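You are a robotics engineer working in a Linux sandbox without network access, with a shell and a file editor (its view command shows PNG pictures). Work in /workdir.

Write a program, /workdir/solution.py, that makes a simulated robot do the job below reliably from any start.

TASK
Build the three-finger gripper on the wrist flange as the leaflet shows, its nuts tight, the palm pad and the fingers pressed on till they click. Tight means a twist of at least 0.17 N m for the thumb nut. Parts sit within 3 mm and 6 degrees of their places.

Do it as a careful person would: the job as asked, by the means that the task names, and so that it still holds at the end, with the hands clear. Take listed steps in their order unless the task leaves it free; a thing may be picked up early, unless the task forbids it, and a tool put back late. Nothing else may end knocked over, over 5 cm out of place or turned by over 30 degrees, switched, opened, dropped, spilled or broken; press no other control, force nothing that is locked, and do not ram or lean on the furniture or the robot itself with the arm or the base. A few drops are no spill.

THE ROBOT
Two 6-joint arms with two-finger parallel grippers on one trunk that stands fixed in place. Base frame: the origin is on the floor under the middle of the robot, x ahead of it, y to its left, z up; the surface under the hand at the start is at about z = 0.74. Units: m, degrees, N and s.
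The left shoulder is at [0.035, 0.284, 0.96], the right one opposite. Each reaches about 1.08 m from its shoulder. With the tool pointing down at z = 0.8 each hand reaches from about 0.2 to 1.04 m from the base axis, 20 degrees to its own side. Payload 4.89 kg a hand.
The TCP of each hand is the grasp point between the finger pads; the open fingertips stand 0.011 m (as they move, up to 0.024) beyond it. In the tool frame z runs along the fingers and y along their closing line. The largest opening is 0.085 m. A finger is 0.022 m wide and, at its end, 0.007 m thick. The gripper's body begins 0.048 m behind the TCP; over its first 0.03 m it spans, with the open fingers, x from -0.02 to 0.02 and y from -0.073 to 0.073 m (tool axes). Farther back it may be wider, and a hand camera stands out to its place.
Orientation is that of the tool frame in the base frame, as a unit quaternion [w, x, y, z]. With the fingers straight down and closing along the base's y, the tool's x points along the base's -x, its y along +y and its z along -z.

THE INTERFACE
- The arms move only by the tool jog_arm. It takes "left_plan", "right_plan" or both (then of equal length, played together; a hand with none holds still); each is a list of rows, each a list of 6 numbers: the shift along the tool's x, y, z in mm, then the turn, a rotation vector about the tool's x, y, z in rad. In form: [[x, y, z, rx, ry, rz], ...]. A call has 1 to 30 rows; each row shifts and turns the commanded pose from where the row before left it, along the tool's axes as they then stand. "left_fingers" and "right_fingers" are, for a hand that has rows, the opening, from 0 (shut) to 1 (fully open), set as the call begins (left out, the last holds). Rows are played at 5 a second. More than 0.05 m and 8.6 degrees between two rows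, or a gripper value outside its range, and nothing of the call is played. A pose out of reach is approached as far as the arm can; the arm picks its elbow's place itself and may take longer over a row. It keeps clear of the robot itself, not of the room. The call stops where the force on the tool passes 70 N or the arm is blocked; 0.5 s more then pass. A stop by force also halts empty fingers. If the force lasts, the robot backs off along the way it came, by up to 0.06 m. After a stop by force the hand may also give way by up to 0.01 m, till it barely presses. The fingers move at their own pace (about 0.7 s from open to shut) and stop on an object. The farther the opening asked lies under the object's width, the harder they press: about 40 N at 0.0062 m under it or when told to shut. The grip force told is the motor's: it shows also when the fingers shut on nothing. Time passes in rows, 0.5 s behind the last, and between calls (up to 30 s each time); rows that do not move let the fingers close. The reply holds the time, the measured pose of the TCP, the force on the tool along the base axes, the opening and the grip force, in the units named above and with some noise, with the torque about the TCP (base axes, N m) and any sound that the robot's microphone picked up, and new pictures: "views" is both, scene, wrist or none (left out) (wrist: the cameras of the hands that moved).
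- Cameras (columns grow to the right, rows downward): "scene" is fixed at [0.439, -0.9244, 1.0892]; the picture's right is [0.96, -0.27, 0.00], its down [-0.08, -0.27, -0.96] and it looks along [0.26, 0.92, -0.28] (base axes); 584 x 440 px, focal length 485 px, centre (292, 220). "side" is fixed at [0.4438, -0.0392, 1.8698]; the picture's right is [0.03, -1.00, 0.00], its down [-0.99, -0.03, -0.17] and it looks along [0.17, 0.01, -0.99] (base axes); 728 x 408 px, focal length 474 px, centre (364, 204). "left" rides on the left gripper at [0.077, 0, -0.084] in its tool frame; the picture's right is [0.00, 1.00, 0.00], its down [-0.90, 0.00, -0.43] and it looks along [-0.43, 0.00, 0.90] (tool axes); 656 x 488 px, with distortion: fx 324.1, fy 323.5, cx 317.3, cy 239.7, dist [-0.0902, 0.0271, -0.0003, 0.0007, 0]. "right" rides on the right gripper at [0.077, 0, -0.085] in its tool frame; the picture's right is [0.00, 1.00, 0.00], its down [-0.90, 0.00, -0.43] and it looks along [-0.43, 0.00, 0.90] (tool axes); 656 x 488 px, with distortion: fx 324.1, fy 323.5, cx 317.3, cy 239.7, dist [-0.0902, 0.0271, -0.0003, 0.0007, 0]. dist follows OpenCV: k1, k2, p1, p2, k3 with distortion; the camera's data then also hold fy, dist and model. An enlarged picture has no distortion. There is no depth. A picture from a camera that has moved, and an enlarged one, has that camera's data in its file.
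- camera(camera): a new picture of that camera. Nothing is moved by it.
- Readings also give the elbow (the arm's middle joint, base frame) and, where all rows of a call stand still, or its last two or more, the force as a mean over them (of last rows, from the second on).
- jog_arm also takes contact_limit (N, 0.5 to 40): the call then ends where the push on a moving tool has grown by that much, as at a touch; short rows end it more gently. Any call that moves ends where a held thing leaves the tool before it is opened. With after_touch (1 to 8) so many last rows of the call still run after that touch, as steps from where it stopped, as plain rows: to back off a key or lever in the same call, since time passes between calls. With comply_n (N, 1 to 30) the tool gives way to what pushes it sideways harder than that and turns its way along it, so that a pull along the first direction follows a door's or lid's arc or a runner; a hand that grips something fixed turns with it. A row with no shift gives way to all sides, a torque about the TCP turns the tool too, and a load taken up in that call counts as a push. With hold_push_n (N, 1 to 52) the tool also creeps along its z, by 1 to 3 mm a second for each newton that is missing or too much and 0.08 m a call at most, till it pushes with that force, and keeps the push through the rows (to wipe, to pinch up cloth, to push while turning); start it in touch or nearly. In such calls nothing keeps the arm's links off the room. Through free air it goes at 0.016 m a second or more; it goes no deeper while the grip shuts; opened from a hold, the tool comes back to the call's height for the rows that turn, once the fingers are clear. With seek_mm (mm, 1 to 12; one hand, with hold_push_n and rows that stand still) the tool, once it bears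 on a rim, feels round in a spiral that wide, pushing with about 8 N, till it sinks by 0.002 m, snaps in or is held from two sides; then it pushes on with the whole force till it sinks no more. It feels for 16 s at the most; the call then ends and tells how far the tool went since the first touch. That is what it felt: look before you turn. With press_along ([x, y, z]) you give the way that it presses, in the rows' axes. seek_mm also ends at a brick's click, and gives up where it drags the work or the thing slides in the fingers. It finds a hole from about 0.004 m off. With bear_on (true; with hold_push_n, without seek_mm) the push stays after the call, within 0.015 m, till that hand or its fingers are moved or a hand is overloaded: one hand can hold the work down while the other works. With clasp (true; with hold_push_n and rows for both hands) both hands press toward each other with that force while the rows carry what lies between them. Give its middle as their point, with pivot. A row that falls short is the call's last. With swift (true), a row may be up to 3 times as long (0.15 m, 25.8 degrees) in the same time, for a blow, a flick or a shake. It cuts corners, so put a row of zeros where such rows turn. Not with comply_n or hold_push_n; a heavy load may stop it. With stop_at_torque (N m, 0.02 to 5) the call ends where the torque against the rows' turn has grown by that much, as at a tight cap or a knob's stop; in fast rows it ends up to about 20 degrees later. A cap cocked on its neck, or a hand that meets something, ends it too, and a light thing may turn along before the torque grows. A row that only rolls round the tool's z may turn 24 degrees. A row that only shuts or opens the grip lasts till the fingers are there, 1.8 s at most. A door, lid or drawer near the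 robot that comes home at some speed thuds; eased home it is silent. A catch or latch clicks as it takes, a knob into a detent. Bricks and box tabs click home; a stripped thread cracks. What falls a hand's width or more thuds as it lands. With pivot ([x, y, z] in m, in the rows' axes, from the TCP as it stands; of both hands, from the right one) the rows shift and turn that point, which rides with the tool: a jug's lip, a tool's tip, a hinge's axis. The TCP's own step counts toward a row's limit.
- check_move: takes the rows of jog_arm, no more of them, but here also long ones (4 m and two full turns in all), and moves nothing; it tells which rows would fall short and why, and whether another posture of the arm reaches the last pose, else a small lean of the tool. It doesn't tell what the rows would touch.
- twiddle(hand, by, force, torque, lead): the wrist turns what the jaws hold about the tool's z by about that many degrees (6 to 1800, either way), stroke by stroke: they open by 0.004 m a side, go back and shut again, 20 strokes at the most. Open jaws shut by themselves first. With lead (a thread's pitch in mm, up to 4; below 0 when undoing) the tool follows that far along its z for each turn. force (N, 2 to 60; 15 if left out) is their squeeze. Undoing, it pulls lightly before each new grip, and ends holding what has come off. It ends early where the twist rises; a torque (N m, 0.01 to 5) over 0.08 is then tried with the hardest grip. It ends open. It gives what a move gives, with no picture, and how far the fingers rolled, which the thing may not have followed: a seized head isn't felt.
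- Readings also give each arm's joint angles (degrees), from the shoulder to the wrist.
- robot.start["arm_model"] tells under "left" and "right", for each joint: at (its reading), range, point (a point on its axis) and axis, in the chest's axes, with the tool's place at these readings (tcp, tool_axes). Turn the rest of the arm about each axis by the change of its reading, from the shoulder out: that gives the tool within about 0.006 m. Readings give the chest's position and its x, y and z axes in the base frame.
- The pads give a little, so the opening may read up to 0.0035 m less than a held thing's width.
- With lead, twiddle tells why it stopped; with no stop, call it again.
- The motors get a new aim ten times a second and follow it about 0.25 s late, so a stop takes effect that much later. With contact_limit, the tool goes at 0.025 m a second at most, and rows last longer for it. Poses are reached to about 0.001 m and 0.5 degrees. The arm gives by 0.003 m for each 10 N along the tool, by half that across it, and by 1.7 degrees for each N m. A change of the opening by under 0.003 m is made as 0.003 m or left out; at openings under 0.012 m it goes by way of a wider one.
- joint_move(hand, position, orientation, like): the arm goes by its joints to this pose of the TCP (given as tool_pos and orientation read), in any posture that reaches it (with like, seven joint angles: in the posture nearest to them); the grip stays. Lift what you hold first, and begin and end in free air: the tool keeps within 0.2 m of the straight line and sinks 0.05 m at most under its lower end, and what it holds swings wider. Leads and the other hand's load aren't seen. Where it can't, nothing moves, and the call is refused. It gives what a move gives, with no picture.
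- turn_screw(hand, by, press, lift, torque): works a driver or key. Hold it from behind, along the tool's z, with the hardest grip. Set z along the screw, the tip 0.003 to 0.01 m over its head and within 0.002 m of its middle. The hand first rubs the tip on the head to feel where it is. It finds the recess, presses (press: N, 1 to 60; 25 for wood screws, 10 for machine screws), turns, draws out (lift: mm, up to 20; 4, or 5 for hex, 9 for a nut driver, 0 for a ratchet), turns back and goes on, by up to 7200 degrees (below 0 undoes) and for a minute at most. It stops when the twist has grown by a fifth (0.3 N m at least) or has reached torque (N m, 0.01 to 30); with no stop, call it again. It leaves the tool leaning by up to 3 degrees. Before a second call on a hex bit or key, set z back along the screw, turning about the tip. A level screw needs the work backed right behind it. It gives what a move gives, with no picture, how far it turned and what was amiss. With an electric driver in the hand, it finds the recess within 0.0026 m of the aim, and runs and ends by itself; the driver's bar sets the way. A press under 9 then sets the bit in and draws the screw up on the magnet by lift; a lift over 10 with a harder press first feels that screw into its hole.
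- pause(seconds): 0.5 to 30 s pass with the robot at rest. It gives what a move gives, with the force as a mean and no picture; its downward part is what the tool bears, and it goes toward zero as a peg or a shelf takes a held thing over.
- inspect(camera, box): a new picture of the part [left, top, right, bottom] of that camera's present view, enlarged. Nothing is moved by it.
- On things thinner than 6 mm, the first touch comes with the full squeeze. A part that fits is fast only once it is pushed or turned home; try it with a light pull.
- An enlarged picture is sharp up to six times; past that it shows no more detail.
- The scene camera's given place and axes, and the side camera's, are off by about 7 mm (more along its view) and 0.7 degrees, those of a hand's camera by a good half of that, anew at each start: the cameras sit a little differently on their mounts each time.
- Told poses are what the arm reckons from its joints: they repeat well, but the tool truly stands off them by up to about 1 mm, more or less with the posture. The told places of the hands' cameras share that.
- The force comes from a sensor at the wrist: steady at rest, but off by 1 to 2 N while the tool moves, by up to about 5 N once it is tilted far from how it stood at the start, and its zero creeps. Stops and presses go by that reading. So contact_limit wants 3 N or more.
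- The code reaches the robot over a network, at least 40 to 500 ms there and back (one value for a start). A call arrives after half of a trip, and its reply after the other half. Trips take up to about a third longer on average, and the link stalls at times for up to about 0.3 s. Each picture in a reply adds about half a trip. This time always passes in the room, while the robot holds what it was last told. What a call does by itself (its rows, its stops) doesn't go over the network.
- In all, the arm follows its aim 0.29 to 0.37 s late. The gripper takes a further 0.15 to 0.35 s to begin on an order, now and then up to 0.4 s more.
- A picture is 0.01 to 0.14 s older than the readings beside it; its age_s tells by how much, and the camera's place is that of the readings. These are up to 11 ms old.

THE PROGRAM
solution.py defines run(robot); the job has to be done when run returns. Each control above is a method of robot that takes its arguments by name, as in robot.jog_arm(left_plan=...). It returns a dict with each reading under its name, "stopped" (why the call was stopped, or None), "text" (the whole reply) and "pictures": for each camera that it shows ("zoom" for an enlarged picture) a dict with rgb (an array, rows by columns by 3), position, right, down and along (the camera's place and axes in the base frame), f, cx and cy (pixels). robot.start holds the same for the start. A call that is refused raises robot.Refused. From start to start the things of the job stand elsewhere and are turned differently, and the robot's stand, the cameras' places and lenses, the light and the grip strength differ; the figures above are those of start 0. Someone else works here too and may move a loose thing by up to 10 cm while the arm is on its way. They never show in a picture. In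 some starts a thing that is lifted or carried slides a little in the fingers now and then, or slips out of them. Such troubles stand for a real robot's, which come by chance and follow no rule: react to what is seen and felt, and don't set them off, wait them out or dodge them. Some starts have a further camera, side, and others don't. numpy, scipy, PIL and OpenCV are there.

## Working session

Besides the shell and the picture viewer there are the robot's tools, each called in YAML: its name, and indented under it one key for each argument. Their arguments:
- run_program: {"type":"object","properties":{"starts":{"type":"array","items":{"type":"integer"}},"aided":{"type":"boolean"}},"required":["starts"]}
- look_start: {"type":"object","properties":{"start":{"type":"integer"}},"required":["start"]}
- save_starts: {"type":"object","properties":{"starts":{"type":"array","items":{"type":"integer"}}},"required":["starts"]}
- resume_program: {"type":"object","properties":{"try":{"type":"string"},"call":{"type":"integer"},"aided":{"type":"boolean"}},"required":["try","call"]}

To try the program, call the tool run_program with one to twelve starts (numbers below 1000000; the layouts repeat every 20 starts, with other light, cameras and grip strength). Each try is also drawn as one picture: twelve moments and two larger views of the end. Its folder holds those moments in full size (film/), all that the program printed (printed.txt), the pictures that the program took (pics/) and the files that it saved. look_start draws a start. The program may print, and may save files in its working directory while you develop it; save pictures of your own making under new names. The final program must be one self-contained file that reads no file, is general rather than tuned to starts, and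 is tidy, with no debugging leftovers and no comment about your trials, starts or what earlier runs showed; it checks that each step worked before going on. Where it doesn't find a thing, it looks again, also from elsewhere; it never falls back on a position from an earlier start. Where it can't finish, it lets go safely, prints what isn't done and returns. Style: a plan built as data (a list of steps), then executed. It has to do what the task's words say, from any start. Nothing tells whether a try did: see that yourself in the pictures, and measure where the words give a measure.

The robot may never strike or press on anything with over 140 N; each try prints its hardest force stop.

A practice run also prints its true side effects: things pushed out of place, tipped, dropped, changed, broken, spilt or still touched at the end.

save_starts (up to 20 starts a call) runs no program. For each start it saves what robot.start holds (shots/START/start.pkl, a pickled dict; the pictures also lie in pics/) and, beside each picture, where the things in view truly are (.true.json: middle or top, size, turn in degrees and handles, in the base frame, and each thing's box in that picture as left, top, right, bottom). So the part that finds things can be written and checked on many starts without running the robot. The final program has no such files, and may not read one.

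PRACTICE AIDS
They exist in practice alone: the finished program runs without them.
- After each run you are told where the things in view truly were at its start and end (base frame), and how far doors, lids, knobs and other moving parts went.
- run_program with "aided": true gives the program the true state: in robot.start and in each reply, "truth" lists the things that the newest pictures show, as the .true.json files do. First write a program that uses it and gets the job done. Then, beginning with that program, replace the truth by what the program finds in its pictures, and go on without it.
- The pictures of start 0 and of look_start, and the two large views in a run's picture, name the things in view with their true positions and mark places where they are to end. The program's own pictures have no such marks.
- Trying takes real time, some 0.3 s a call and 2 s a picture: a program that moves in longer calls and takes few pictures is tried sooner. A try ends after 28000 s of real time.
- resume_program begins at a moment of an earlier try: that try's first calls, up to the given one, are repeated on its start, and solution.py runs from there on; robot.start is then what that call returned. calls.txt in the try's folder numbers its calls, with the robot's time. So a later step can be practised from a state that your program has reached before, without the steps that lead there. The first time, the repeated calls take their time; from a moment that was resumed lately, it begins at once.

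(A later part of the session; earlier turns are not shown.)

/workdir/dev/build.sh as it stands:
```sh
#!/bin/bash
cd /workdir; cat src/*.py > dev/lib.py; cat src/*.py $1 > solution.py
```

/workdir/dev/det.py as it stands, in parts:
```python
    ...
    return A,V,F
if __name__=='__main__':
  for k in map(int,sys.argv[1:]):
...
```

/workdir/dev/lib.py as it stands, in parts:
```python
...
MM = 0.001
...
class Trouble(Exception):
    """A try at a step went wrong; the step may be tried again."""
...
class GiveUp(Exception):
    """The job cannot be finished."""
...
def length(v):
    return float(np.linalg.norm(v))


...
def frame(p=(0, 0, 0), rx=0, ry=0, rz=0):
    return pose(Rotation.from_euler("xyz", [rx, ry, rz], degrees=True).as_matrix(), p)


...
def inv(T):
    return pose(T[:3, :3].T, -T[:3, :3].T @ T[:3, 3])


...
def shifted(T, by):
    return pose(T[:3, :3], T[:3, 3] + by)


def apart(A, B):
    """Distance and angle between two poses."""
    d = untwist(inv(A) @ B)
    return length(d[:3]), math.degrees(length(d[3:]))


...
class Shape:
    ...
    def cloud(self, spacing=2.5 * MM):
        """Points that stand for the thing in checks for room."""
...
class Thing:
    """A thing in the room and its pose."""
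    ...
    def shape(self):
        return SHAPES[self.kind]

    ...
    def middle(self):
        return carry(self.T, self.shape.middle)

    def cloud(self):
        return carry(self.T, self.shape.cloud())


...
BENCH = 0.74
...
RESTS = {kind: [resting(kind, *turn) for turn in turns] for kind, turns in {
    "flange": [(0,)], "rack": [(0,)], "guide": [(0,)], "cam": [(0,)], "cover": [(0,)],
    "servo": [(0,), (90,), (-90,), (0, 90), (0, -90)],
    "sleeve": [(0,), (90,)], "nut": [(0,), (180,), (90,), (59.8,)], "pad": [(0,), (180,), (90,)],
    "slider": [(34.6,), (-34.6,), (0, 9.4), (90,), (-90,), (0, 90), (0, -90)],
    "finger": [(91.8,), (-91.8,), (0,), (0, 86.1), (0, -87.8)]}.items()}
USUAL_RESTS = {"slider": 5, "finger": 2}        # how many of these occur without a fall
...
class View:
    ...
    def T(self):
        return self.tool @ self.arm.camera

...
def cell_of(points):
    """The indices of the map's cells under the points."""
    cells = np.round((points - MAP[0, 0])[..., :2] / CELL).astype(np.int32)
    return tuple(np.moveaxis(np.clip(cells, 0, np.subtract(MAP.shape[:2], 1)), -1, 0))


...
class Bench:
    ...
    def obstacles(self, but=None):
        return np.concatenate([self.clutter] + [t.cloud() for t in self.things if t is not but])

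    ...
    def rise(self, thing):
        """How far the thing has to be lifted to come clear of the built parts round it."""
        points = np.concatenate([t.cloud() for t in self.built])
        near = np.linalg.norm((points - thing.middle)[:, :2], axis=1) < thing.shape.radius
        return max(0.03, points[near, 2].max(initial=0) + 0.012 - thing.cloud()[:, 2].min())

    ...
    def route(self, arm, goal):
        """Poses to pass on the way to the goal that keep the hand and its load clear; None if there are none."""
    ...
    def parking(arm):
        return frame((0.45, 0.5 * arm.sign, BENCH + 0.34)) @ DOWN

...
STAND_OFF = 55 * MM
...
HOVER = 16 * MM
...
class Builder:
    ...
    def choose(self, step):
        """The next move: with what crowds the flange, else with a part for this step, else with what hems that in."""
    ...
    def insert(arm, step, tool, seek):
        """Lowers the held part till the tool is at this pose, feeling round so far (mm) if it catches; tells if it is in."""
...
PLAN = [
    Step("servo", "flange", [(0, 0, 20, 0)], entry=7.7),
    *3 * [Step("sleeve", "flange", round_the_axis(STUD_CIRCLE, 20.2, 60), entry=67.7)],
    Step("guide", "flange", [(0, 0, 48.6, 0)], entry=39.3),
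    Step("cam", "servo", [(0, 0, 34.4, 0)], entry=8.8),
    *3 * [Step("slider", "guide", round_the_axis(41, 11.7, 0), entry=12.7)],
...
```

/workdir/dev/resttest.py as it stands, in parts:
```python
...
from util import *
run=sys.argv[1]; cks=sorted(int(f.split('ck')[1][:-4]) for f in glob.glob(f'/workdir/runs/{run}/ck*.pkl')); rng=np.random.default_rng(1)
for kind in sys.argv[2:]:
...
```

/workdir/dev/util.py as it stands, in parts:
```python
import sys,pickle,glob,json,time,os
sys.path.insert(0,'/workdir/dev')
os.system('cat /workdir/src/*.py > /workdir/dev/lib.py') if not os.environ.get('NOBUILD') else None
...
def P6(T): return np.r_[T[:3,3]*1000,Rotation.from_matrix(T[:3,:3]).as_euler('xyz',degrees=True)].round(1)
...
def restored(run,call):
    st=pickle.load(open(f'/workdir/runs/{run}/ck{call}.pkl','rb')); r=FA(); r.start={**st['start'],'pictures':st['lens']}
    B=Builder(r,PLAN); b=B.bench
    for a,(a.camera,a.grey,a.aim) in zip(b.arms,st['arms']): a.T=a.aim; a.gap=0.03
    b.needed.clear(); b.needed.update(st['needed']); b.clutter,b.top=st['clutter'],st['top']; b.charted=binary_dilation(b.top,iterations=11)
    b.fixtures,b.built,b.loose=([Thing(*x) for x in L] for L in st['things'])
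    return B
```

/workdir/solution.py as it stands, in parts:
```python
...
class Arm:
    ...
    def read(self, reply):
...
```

```bash
cd /workdir && cat > dev/final.sh <<'E'
#!/bin/bash
cd /workdir; cat src/*.py | grep -v '# dev$' > solution.py
E
chmod +x dev/final.sh; dev/final.sh; wc solution.py; python - <<'E'
import ast,re,collections,builtins
s=open('/workdir/solution.py').read(); t=ast.parse(s)
words=collections.Counter(re.findall(r'[A-Za-z_]\w*',s))
defs=set()
for n in ast.walk(t):
    if isinstance(n,(ast.FunctionDef,ast.ClassDef)): defs.add(n.name)
    elif isinstance(n,ast.alias): defs.add((n.asname or n.name).split('.')[0])
    elif isinstance(n,ast.Name) and isinstance(n.ctx,ast.Store): defs.add(n.id)
    elif isinstance(n,ast.arg): defs.add(n.arg)
loads=collections.Counter(n.id for n in ast.walk(t) if isinstance(n,ast.Name) and isinstance(n.ctx,ast.Load))
attrs=collections.Counter(n.attr for n in ast.walk(t) if isinstance(n,ast.Attribute) and isinstance(n.ctx,ast.Load))
stores={n.attr for n in ast.walk(t) if isinstance(n,ast.Attribute) and isinstance(n.ctx,ast.Store)}
print('never read',[d for d in defs if not loads[d] and not attrs[d]])
print('attr never read',[a for a in stores if not attrs[a]])
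print('undefined',[n for n in loads if n not in defs and not hasattr(builtins,n) and n not in ('why','trouble','refusal')])
for f in ast.walk(t):
    if isinstance(f,ast.FunctionDef):
        st={n.id for n in ast.walk(f) if isinstance(n,ast.Name) and isinstance(n.ctx,ast.Store)}|{a.arg for a in f.args.args}
        ld={n.id for n in ast.walk(f) if isinstance(n,ast.Name) and isinstance(n.ctx,ast.Load)}
        if st-ld-{'_','self'}: print(f.name,st-ld-{'_','self'})
print(max(map(len,s.split('\n'))), sum(len(l)>125 for l in s.split('\n')))
E
grep -n "print(\|open(\|truth\|debug\|pickle\|time\." solution.py; grep -n "#" solution.py | grep -v "# ---" | cut -c1-175
```

```text
 1885 12171 95586 solution.py
never read ['_', 'Y', 'screw', 'run', 'press']
attr never read []
undefined []
screw {'goal'}
131 3
1595:                print(f"{step.kind}: {trouble}")
1749:                print(f"{step.kind}: it slipped out of the jaws at its seat")
1845:            print(f"Could not set down what the hand holds: {why}")
1850:                print(f"Could not park: {why}")
1880:        print(f"Stopped: {why}. Not built in: {', '.join(step.kind for step in undone)}.")
1883:        print(f"Not done: {flaw}.")
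1885:        print("The gripper is built.")
42:MISHAPS = (Trouble, ValueError, LookupError, ArithmeticError, cv2.error)        # the latter: a picture that makes no sense
229:        self.probes = self.points + (1.1 * MM * na * drawn[:, None])[i]      # a hole's inner rim lies under the face
360:    score: float = 0.0      # how well pictures bear it out, from 0 to 1
361:    shown: int = 0          # on how many edge points that rests
387:PERIOD = {"sleeve": 0, "nut": 0, "pad": 0, "guide": 120, "cam": 120, "cover": 120}     # turns that change nothing
394:USUAL_RESTS = {"slider": 5, "finger": 2}        # how many of these occur without a fall
441:        self.scope = np.ones(self.image.shape[:2], np.uint8)        # 1 where things are to be looked for
442:        self.novel = self.scope                                     # the same without the edges of known things
850:        self.clicked = False                # whether a click has been heard during this arm's moves
852:        self.aim = self.T                   # the commanded pose
855:        self.grey = np.zeros(2)             # the bench's redness and yellowness in this camera
856:        self.load = None                    # the thing in the jaws, with its pose in the tool frame
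857:        self.width = 0.0                    # how wide that thing is between the jaws
939:                if self.gap > 3 * MM:       # the jaws have shut on something else, such as a stud
1012:SIGHT = unit([-0.146, 0, 0.989])        # a line of sight, in the tool frame, that passes well clear of the jaws
1015:               (-75, -22, 0, 0.25), (-140, 0, 12, 0.24)]        # the hand's turn, its two tilts, and its distance
1016:ROUNDS = [(0, 0, 12, 0.33), (110, 18, -10, 0.31), (-110, -18, -10, 0.31)]       # standpoints round the flange, likewise
1018:LYING = (4, 4, 1.5, 4, 4, 6)            # how far a loose thing may be off its last pose, in mm and degrees
1020:CARRY = 35 * MM                         # how high a load is carried over the bare bench
1023:JAWS = [0, 1, 6, 7]                     # which of the hand's boxes are the fingertips
1069:        self.busy = None                    # the arm that worked last
1070:        self.failed = []                    # arms and tool poses with which a pick went wrong
1071:        self.needed = needed                # how many of each kind are not yet built in
1073:        self.clutter = np.zeros((0, 3))     # points that stand for all that is on the bench and has no model
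1074:        self.top = self.charted = None      # the map's cells that are surely on the bench; the same with a wide rim
1075:        self.first_views = []               # the bench as it was at first
1098:    # Getting about
1121:        if arm.load:        # a load stays low, so that it has no long way to fall
1164:    # Looking
1365:    builds: tuple = ()      # the tool's tilts at which the thing can be built in from this hold
1367:    aside: float = 0        # how far off the pads' middle the point lies, for a grip with their corners
1373:    T: np.ndarray           # the tool's pose in the thing's frame
1554:TIGHT = 0.17            # N m
1556:HELD = (0.8, 0.4, 0.8, 1, 1, 1.5)       # how far a thing may be off its grip, in mm and degrees
1567:    proud: float = 2.8      # how far over its seat it may stand before it is fastened, in mm
1568:    berth: float = 90       # loose things this near the flange's axis, in mm, would be in the way or be shut in
1576:        self.mislaid = None         # near where a part went missing
1585:                if troubles // 4 > reviews:     # things may no longer lie as they are believed to
```

```bash
cd /workdir && dev/build.sh dev/harness.py && cat > dev/shuffle.py <<'E'
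# offline: planner on reshuffled layouts
import sys,re; sys.path.insert(0,'/workdir/dev')
from util import *
from scipy.spatial import cKDTree
lib.print=lambda *a,**k:None
RUNS=sorted(r.split('/')[-1] for r in glob.glob('/workdir/runs/02[59]_start*'))
def layout(seed):
    rng=np.random.default_rng(seed); run=RUNS[seed%20]
    ck=min(int(re.findall(r'ck(\d+)',f)[0]) for f in glob.glob(f'/workdir/runs/{run}/ck*'))
    B=restored(run,ck); b=B.bench
    for t in sorted(b.loose,key=lambda t:-t.shape.radius):
        tree=cKDTree(b.obstacles(but=t)[:,:2]); rest=RESTS[t.kind][rng.integers(USUAL_RESTS.get(t.kind,1))]
        for _ in range(60):
            p=np.r_[t.middle[:2]+rng.normal(0,0.05,2),BENCH]
            n=Thing(t.kind,frame(p,rz=rng.uniform(0,360))@rest); c=n.cloud()
            if b.top[cell_of(c)].all() and tree.query(c[:,:2])[0].min()>0.008 and p[0]>0.37 and abs(p[1])<0.5 and length((p-[0.035,np.sign(p[1])*0.284,BENCH]))<1.02:
                t.T=n.T; break
    for a in b.arms: a.T=a.aim=b.parking(a)
    b.search=lambda *a:None; b.confirm=lambda t,*a:b.loose.append(t)
    return B
def play(B):
    b=B.bench; n=0; soft=0
    def go(arm,goal):
        for o in b.arms:
            if o is not arm:
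                if apart(o.aim,b.parking(o))[0]>.01 and b.route(o,b.parking(o)) is None: raise GiveUp('no way to park')
                o.T=o.aim=b.parking(o)
        if b.route(arm,goal) is None: raise Trouble('route')
        arm.T=arm.aim=goal; b.busy=arm
    for k,step in enumerate(PLAN):
        for it in range(14):
            try: m=B.choose(step)
            except Trouble: return f'NOWAY {step.kind} '+str([(P6(t.T).round().tolist(),t.middle.round(3).tolist()) for t in b.loose if t.kind==step.kind])
            arm=m.arm; tool=m.thing.T@m.grip.T; arm.gap=m.opening; n+=1
            try: go(arm,tool@frame(-STAND_OFF*Z))
            except Trouble: b.failed.append((arm,tool)); soft+=1; continue
            b.loose.remove(m.thing); arm.load=Thing(m.thing.kind,inv(m.grip.T)); arm.gap=arm.width=m.grip.width
            arm.T=arm.aim=shifted(tool,b.rise(m.thing)*Z)
            try: go(arm,shifted(m.target@m.grip.T,(step.entry*MM+HOVER if m.builds else .025)*Z))
            except Trouble: return f'NOCARRY {m.thing.kind} {m.builds} {P6(tool)} -> {P6(m.target@m.grip.T)}'
            arm.load=None; arm.gap=m.opening; arm.T=arm.aim=m.target@m.grip.T@frame(-STAND_OFF*Z)
            (b.built if m.builds else b.loose).append(Thing(m.thing.kind,m.target))
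            if m.builds: b.needed[step.kind]-=1; break
        else: return f'LOOP {step.kind}'
    return f'ok moves {n} unroutable picks {soft}'
if __name__=='__main__':
    for seed in range(int(sys.argv[1]),int(sys.argv[2])):
        t=time.time()
        try: r=play(layout(seed))
        except Exception as e: r='EXC '+repr(e)
        print(seed,r,f'{time.time()-t:.0f}s',flush=True)
E
export NOBUILD=1 OMP_NUM_THREADS=1 OPENBLAS_NUM_THREADS=1; (timeout 560 python dev/shuffle.py 0 40 > /tmp/o1 2>&1 & timeout 560 python dev/shuffle.py 40 80 > /tmp/o2 2>&1; wait); cat /tmp/o1 /tmp/o2 | cut -c1-260
```

```text
0 NOWAY slider [([1012.0, -371.0, 750.0, 90.0, 0.0, 180.0], [1.015, -0.358, 0.75])] 9s
1 NOCARRY pad False [ 951.6 -283.5  769.8 -180.    30.   -96.1] -> [ 739.6 -176.5  769.8 -180.    30.  -165. ] 17s
2 ok moves 25 unroutable picks 0 18s
3 ok moves 23 unroutable picks 0 15s
4 ok moves 21 unroutable picks 0 15s
5 ok moves 21 unroutable picks 0 14s
6 ok moves 21 unroutable picks 0 13s
7 ok moves 22 unroutable picks 0 15s
8 ok moves 22 unroutable picks 0 16s
9 ok moves 23 unroutable picks 0 15s
10 ok moves 23 unroutable picks 0 15s
11 ok moves 22 unroutable picks 0 16s
12 ok moves 22 unroutable picks 0 14s
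13 ok moves 23 unroutable picks 0 16s
14 NOWAY slider [([884.0, -53.0, 750.0, -90.0, 0.0, -25.0], [0.887, -0.04, 0.75])] 10s
15 ok moves 23 unroutable picks 0 18s
16 ok moves 22 unroutable picks 0 16s
17 ok moves 24 unroutable picks 0 16s
18 ok moves 22 unroutable picks 0 15s
19 ok moves 23 unroutable picks 0 14s
20 ok moves 23 unroutable picks 0 15s
21 ok moves 22 unroutable picks 0 16s
22 ok moves 25 unroutable picks 0 19s
23 ok moves 21 unroutable picks 0 14s
24 ok moves 23 unroutable picks 0 17s
25 ok moves 22 unroutable picks 0 14s
26 ok moves 22 unroutable picks 0 13s
27 ok moves 21 unroutable picks 0 12s
28 ok moves 22 unroutable picks 0 15s
29 ok moves 23 unroutable picks 0 16s
30 ok moves 20 unroutable picks 0 13s
31 ok moves 20 unroutable picks 0 15s
32 ok moves 24 unroutable picks 0 15s
33 ok moves 22 unroutable picks 0 14s
34 ok moves 24 unroutable picks 0 19s
35 ok moves 23 unroutable picks 0 16s
40 ok moves 22 unroutable picks 0 18s
41 ok moves 22 unroutable picks 0 17s
42 ok moves 22 unroutable picks 0 14s
43 ok moves 21 unroutable picks 0 15s
44 ok moves 23 unroutable picks 0 16s
45 ok moves 22 unroutable picks 0 14s
46 ok moves 20 unroutable picks 0 12s
47 ok moves 23 unroutable picks 0 14s
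48 ok moves 24 unroutable picks 0 18s
49 ok moves 24 unroutable picks 0 17s
50 ok moves 24 unroutable picks 0 17s
51 ok moves 25 unroutable picks 0 21s
52 ok moves 22 unroutable picks 0 15s
53 ok moves 22 unroutable picks 0 17s
54 ok moves 27 unroutable picks 0 24s
55 ok moves 22 unroutable picks 0 15s
56 ok moves 22 unroutable picks 0 16s
57 ok moves 21 unroutable picks 0 15s
58 ok moves 23 unroutable picks 0 16s
59 ok moves 23 unroutable picks 0 15s
60 ok moves 22 unroutable picks 0 15s
61 ok moves 24 unroutable picks 0 16s
62 NOWAY cover [([953.0, -196.0, 740.0, 0.0, 0.0, -72.0], [0.953, -0.196, 0.75])] 8s
63 ok moves 21 unroutable picks 0 13s
64 ok moves 20 unroutable picks 0 14s
65 ok moves 24 unroutable picks 0 16s
66 ok moves 23 unroutable picks 0 15s
67 ok moves 23 unroutable picks 0 14s
68 ok moves 22 unroutable picks 0 14s
69 ok moves 23 unroutable picks 0 17s
70 ok moves 22 unroutable picks 0 14s
71 ok moves 21 unroutable picks 0 14s
72 ok moves 20 unroutable picks 0 13s
73 ok moves 23 unroutable picks 0 16s
74 ok moves 26 unroutable picks 0 26s
```

```bash
cd /workdir && ls && wc -l src/*.py && cat dev/final.sh
```

```text
dev
pics
runs
shots
solution.py
src
start0
  128 src/a_geometry.py
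  274 src/b_shapes.py
  430 src/c_vision.py
  180 src/d_arm.py
  352 src/e_bench.py
  196 src/f_grips.py
  321 src/g_work.py
   35 src/h_plan.py
 1916 total
#!/bin/bash
cd /workdir; cat src/*.py | grep -v '# dev$' > solution.py
```

```bash
cd /workdir && cat src/g_work.py src/h_plan.py
```

```text
# ----------------------------------------------------------------------------------------------------------- work

TIGHT = 0.17            # N m
HOVER = 16 * MM
HELD = (0.8, 0.4, 0.8, 1, 1, 1.5)       # how far a thing may be off its grip, in mm and degrees


@dataclass
class Step:
    """A part, what it goes on, its seats there (mm, degrees), how far over a seat it first engages, and its fastening."""
    kind: str
    on: str
    seats: list
    entry: float
    fastening: str = None
    proud: float = 2.8      # how far over its seat it may stand before it is fastened, in mm
    berth: float = 90       # loose things this near the flange's axis, in mm, would be in the way or be shut in


class Builder:
    """Carries out the steps."""

    def __init__(self, robot, plan):
        self.bench = Bench(robot, Counter(step.kind for step in plan))
        self.mislaid = None         # near where a part went missing
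        self.flaws = []

    def do(self, step):
        """Builds one part in, trying again after troubles."""
        bench, count, troubles, reviews = self.bench, len(self.bench.built), 0, 0
        for _ in range(30):
            try:
                self.free_hands()
                if troubles // 4 > reviews:     # things may no longer lie as they are believed to
                    reviews += 1
                    bench.search_changes(bench.first_views)
                move = self.choose(step)
                print(f"{move.thing.kind}: {move.arm.side} builds={move.builds} tilt {tilt_of(move.thing.T @ move.grip.T):.0f}/{tilt_of(move.target @ move.grip.T):.0f} w {move.grip.width*1e3:.0f} at", np.round(move.thing.middle, 3), "up", round(move.thing.T[2, 2], 2), "t", move.arm.reply["clock"])  # dev
                if self.take(move):
                    if move.builds:
                        self.build_in(move.arm, step)
                    else:
                        self.set_down(move.arm, move.target)
            except MISHAPS as trouble:
                print(f"{step.kind}: {trouble}")
                if not isinstance(trouble, Trouble): print("NUMERIC", __import__("traceback").format_exc()[-600:])  # dev
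                troubles += 1
                self.mislaid = trouble.place if isinstance(trouble, Dropped) else self.mislaid
            if len(bench.built) > count:
                return
            if troubles > 9:
                break
        raise GiveUp(f"the {step.kind} could not be built in")

    def seats(self, step):
        """The free seats for this step's part, at each turn that fits, each with the thing that it is on."""
        bench, period = self.bench, PERIOD.get(step.kind, 360) or 15
        seats = [(base.T @ frame(np.multiply(at, MM), rz=turn), base) for base in bench.built if base.kind == step.on
                 for *at, turn in step.seats]
        return [(T @ frame(rz=turn), base) for T, base in seats for turn in range(0, 360, period)
                if not any(t.kind == step.kind and length((t.T - T)[:2, 3]) < 0.01 for t in bench.built)]

    def choose(self, step):
        """The next move: with what crowds the flange, else with a part for this step, else with what hems that in."""
        bench = self.bench
        if self.mislaid is not None or step.kind in bench.missing():
            place, self.mislaid = self.mislaid, None
            bench.search(place)
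        seats = [T for T, _ in self.seats(step)]
        loose = sorted(bench.loose, key=lambda t: bench.off_axis(t.cloud()))
        crowding = [t for t in loose if bench.off_axis(t.cloud()) < step.berth * MM]
        parts = [Planner(bench, t, seats, step.entry * MM) for t in loose if t.kind == step.kind]
        if not parts:
            raise GiveUp(f"a {step.kind} is nowhere to be seen")

        def options():
            yield from (Planner(bench, t).aside() for t in crowding if t.kind != step.kind)
            for group in ([p for p in parts if p.thing in crowding], parts):
                yield from (p.onward(stops) for stops in range(4) for p in group)
            gaps = [(length(t.middle - p.thing.middle) - t.shape.radius - p.thing.shape.radius, k)
                    for p in parts for k, t in enumerate(loose) if t is not p.thing]
            yield from (Planner(bench, loose[k]).aside() for gap, k in sorted(gaps) if gap < 0.05)
        move = next(filter(None, options()), None)
        if move is None:
            for part in parts:
                bench.loose.remove(part.thing)
                bench.confirm(part.thing)
            raise Trouble("there is no way to take it")
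        return move

    def take(self, move):
        """Picks the thing up; tells whether it did, and does not where the thing lies otherwise than was planned for."""
        bench, thing, arm, grip = self.bench, move.thing, move.arm, move.grip
        planned = thing.T @ grip.T
        bench.failed.append((arm, planned))
        arm.set_jaws(move.opening)
        bench.travel(arm, planned @ frame(-STAND_OFF * Z))
        seen = bench.sight(arm.look(around(thing, 10 * MM)), thing)
        if seen is None:
            bench.loose.remove(thing)
            self.mislaid = thing.middle
            raise Trouble("it is no longer where it was")
        if PERIOD.get(thing.kind) == 0:
            seen.T = turned(shifted(thing.T, seen.middle - thing.middle), swing(thing.T[:3, 2], seen.T[:3, 2]), seen.middle)
        thing.T, tool = seen.T, seen.T @ grip.T
        shift, turn = apart(planned, tool)
        if shift > 4 * MM or turn > 7:
            bench.failed.pop()
            return False
        arm.move(tool @ frame(-0.04 * Z))
        if not all(arm.feel(tool, -tool[:3, 2], d, 6) for d in ((35, 30, 25, 20, 15, 12.5, 10, 7.5), (5, 2.5, 0))):
            print("   met", six(inv(tool) @ arm.T), arm.force)  # dev
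            arm.move(tool @ frame(-STAND_OFF * Z), step=0.012)
            raise Trouble("the hand met something on its way to it")
        off = (inv(tool) @ arm.T)[:3, 3] * [1, 0, 1]
        arm.set_jaws(0)
        print("   at grasp", six(inv(tool) @ arm.T), "gap", arm.gap, arm.force, arm.reply[arm.side + "_gripper_force"])  # dev
        if not -6.5 * MM < arm.gap - grip.width < 3 * MM:
            self.let_go(arm, move.opening)
            raise Trouble("the jaws did not close on it")
        arm.load, arm.width = Thing(thing.kind, shifted(inv(grip.T), -off)), grip.width
        bench.loose.remove(thing)
        bench.failed.pop()
        arm.move(shifted(arm.aim, bench.rise(thing) * Z), step=0.01)
        return True

    @staticmethod
    def let_go(arm, opening):
        """Opens the jaws and draws the hand back."""
        arm.load = None
        arm.set_jaws(opening)
        arm.move(arm.aim @ frame(-STAND_OFF * Z), step=0.012)

    def measure_load(self, arm):
        """Measures how the thing sits in the jaws; tells whether that showed."""
        held, others = Thing(arm.load.kind, arm.T @ arm.load.T), self.bench.things
        view = arm.look(around(held, 9 * MM))
        kept = examined(view, held, HELD, others, arm.T, 1.5 * MM)
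        slid = [examined(view, t, np.multiply(HELD, 1.4), others, arm.T, 1.2 * MM)
                for t in likely_slips(view, held, carry(arm.T, (fingertip(arm.width) - 5 * MM) * Z))]
        seen = max([kept] + [t for t in slid if t.score > kept.score + 0.04], key=lambda t: t.score)
        axes = pose(arm.T[:3, :3], held.middle)  # dev
        print(f"   load {kept.score:.2f} {seen.score:.2f}", six(inv(axes) @ seen.T @ inv(held.T) @ axes), "SLID" * (seen is not kept), arm.gap)  # dev
        debug(view, [seen], others, "load")  # dev
        if seen.score > 0.5:
            arm.load = Thing(held.kind, inv(arm.T) @ seen.T)
        return seen.score > 0.5

    def set_down(self, arm, target):
        """Puts the held thing on the bench, by feel."""
        bench, kind = self.bench, arm.load.kind
        bench.travel(arm, shifted(target @ inv(arm.load.T), 0.025 * Z))
        self.measure_load(arm)
        tool = target @ inv(arm.load.T)
        opening = handling(arm, tool, arm.width, [], bench.obstacles())[1] or arm.width + 6 * MM
        if arm.feel(tool, Z, (20, 15, 10, 7.5, 5), 6):
            arm.feel(tool, Z, (2.5, 0, -0.7), 4)
        else:
            arm.push(4, 1)
        print("   down", six(inv(tool) @ arm.T), arm.force)  # dev
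        bench.loose.append(Thing(kind, target))
        self.let_go(arm, opening)

    def free_hands(self):
        """Takes the hands out of tight places and sets down what they still hold."""
        for arm in self.bench.arms:
            self.bench.back_off(arm)
            if arm.load:
                target = Planner(self.bench, Thing(arm.load.kind, arm.T @ arm.load.T)).resting_place(arm)
                if target is None:
                    raise GiveUp(f"there is no place to set the {arm.load.kind} down")
                self.set_down(arm, target)

    def look_at_stack(self, arm, part):
        """A view of the built parts, and the move that takes them from their known poses to where that view has them."""
        bench = self.bench
        view = arm.look(np.r_[circle(68, 58, 12) * MM + bench.built[0].T[:3, 3], around(part, 5 * MM)])
        move, score = fit([view], bench.built, (1.5, 1.5, 0.7, 0.05, 0.05, 0.15), 2 * MM, [part, *bench.loose], most=900)
        print(f"   stack {score:.2f}", np.round((carry(move, bench.built[0].middle) - bench.built[0].middle) * 1e3, 2))  # dev
        debug(view, [Thing(t.kind, move @ t.T) for t in bench.built], [part], "stack")  # dev
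        return view, move if score > 0.35 else np.eye(4)

    def build_in(self, arm, step):
        """Takes the held part to a seat, puts it in, fastens it, and checks it."""
        bench, points, spent = self.bench, self.bench.obstacles(), []

        def fitting(seat):
            tool = seat @ inv(arm.load.T)
            cost, opening = handling(arm, tool, arm.width, [(step.entry * MM + HOVER) * Z], points, 0.5 * MM)
            return cost + apart(tool, arm.T)[1] / 400 + sum(apart(seat, T)[1] < 50 for T in spent), opening
        for attempt in range(3):
            seat, base = min(self.seats(step), key=lambda s: fitting(s[0])[0])
            hover = shifted(seat, (step.entry * MM + HOVER) * Z)
            bench.travel(arm, hover @ inv(arm.load.T))
            if not self.measure_load(arm):
                raise Trouble("it does not show in the jaws")
            opening = fitting(seat)[1]
            if opening is None:
                continue
            goal, arm.clicked = self.sight_seat(arm, seat, base), False
            try:
                if not self.insert(arm, step, goal @ inv(arm.load.T), 2.5 * attempt):
                    arm.move(hover @ inv(arm.load.T), step=5 * MM)
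                    spent.append(seat)
                    continue
                fast = getattr(self, step.fastening)(arm, goal) if step.fastening else False
            except Dropped:
                print(f"{step.kind}: it slipped out of the jaws at its seat")
                fast = False
            self.let_go(arm, max(opening, arm.gap))
            return self.check(arm, step, seat, fast)
        raise Trouble("it does not go in as it is held")

    def sight_seat(self, arm, seat, base):
        """The seat as the hand's camera shows it from just above."""
        held = Thing(arm.load.kind, arm.T @ arm.load.T)
        view, move = self.look_at_stack(arm, held)
        if base is not self.bench.built[0]:
            others = [held] + [Thing(t.kind, move @ t.T) for t in self.bench.built if t is not base]
            seen = examined(view, Thing(base.kind, move @ base.T), (0.7, 0.7, 0.1, 0.03, 0.03, 0.5), others, reach=1.5 * MM)
            print(f"   base {seen.score:.2f}", six(inv(move @ base.T) @ seen.T))  # dev
            if seen.score > 0.6:
                move = seen.T @ inv(base.T)
        return move @ seat

    @staticmethod
    def insert(arm, step, tool, seek):
        """Lowers the held part till the tool is at this pose, feeling round so far (mm) if it catches; tells if it is in."""
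        def height():
            return (arm.T - tool)[2, 3] / MM
        def state(tag): print("   " + tag, np.round((arm.T - tool)[:3, 3] * 1e3, 2), round(apart(arm.T, tool)[1], 1), arm.force, extra(arm.reply))  # dev
        if arm.feel(tool, Z, step.entry + np.array([13, 10.5, 8, 5.5, 3]), 6):
            arm.feel(tool, Z, [*np.arange(step.entry + 0.5, step.entry - 5, -2.5), *np.arange(step.entry - 7, 4, -4.5), 1], 6)
        state("lowered")  # dev
        for _ in range(5):
            before = height()
            arm.push(10, 1.6, comply_n=3)
            state("pushed")  # dev
            if height() < step.proud or arm.clicked:
                return True
            if before - height() < 0.7:
                if not seek:
                    break
                arm.push(12, 1, seek_mm=seek)
                state("sought")  # dev
                seek = 0
        return False

    def press(self, arm, goal):
        """Presses the part till it clicks: in the jaws, and with the fingertips on its top if it slides in them."""
        top, start = Thing(arm.load.kind, goal).cloud(), arm.T[2, 3]
        for force in (14, 17, 20, 23, 27, 32):
            if not arm.clicked and start - arm.T[2, 3] < 6 * MM:
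                arm.push(force, 1.4)
                print("   pressed", force, round((arm.T[2, 3] - start) * 1e3, 1), arm.force, extra(arm.reply))  # dev
        if not arm.clicked:
            self.let_go(arm, arm.width + 8 * MM)
            spot = top[top[:, 2] > top[:, 2].max() - 2.5 * MM].mean(0)
            tool = pose(arm.T[:3, :3], spot) @ frame(-fingertip(0) * Z)
            arm.set_jaws(0)
            arm.move(shifted(tool, max(0.015, arm.T[2, 3] - tool[2, 3]) * Z))
            arm.feel(tool, Z, (12, 8, 4, 0, -3), 6)
            for force in (20, 28, 36, 45):
                if not arm.clicked:
                    arm.push(force, 1.4)
                    print("   topped", force, six(inv(tool) @ arm.T), arm.force, extra(arm.reply))  # dev
            arm.move(shifted(arm.aim, 0.01 * Z), step=5 * MM)
        return arm.clicked

    @staticmethod
    def screw(arm, goal):
        """Turns the nut down till it is tight; tells whether it is."""
        arm.load, stiff = None, 0
        for _ in range(6):
            reply = arm.twiddle(by=1800, force=20, torque=1.45 * TIGHT, lead=1.25)
            print("   twiddled", np.round((arm.T - goal)[:3, 3] * 1e3, 1), extra(reply))  # dev
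            stiff += reply["fingers rolled"] < 100 * reply["strokes"]
            if "torque asked" in str(reply["stopped"]) or stiff and arm.meets_twist(1.1 * TIGHT):
                return True
            if stiff == 3 or reply["stopped"]:
                break
        return False

    def check(self, arm, step, seat, fast):
        """Looks whether the part is in its seat and notes it as built; if not, as loose or mislaid."""
        bench, part = self.bench, Thing(step.kind, seat)
        for again in (False, True):
            if again and not bench.look_from(arm, part.middle, 0.2, (bearing(arm.T[:3, 1]) + 20, bearing(arm.T[:3, 1]) + 160)):
                break
            view, move = self.look_at_stack(arm, part)
            stack, there = [Thing(t.kind, move @ t.T) for t in bench.built], Thing(step.kind, move @ seat)
            seated = examined(view, there, (0.6, 0.6, 0.3, 0.02, 0.02, 2), stack, reach=1.5 * MM)
            high = max((examined(view, Thing(step.kind, shifted(there.T, z * MM * Z)), (0.5, 0.5, 2, 2, 2, 3), stack, reach=2 * MM)
                        for z in np.arange(4, step.entry + 4, 4)), key=lambda t: t.score)
            print(f"   built {seated.score:.2f}", six(inv(there.T) @ seated.T), f"high {high.score:.2f}", six(inv(there.T) @ high.T), fast)  # dev
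            debug(view, [seated], stack, "built")  # dev
            if high.score > max(0.58, seated.score + 0.1) and (high.T - there.T)[2, 3] > 3 * MM and not fast:
                bench.loose.append(Thing(step.kind, inv(move) @ high.T))
                raise Trouble("it stands over its seat")
            if fast or seated.score > 0.45:
                bench.built.append(Thing(step.kind, inv(move) @ seated.T if seated.score > 0.45 else seat))
                bench.needed[step.kind] -= 1
                if step.fastening and not fast:
                    self.flaws.append(f"a {step.kind} is in its place but not known to be fast")
                return
        self.mislaid = part.middle
        raise Trouble("it is not in its seat")

    def finish(self):
        """Sets down what is still held and takes both hands clear."""
        try:
            self.free_hands()
        except (GiveUp, *MISHAPS) as why:
            print(f"Could not set down what the hand holds: {why}")
        for arm in sorted(self.bench.arms, key=lambda arm: arm is not self.bench.busy):
            try:
                self.bench.go(arm, self.bench.parking(arm))
            except MISHAPS as why:
                print(f"Could not park: {why}")


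# ----------------------------------------------------------------------------------------------------------- plan

def round_the_axis(radius, z, first):
    return [(radius * math.cos(math.radians(a)), radius * math.sin(math.radians(a)), z, a) for a in range(first, 360, 120)]


PLAN = [
    Step("servo", "flange", [(0, 0, 20, 0)], entry=7.7),
    *3 * [Step("sleeve", "flange", round_the_axis(STUD_CIRCLE, 20.2, 60), entry=67.7)],
    Step("guide", "flange", [(0, 0, 48.6, 0)], entry=39.3),
    Step("cam", "servo", [(0, 0, 34.4, 0)], entry=8.8),
    *3 * [Step("slider", "guide", round_the_axis(41, 11.7, 0), entry=12.7)],
    Step("cover", "flange", [(0, 0, 73.3, 0)], entry=19.3),
    *3 * [Step("nut", "flange", round_the_axis(STUD_CIRCLE, 78.7, 60), entry=9.3, fastening="screw", proud=8.2)],
    Step("pad", "cover", [(0, 0, 12.4, 0)], entry=8.2, fastening="press", proud=3.5),
    *3 * [Step("finger", "slider", [(0, 0, 19.8, 0)], entry=12.3, fastening="press", proud=5, berth=125)],
]


def run(robot):
    builder, undone = Builder(robot, PLAN), list(PLAN)
    try:
        builder.bench.survey()
        while undone:
            builder.do(undone[0])
            undone.pop(0)
    except (GiveUp, *MISHAPS) as why:
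        print(f"Stopped: {why}. Not built in: {', '.join(step.kind for step in undone)}.")
    builder.finish()
    for flaw in builder.flaws:
        print(f"Not done: {flaw}.")
    if not undone and not builder.flaws:
        print("The gripper is built.")
```

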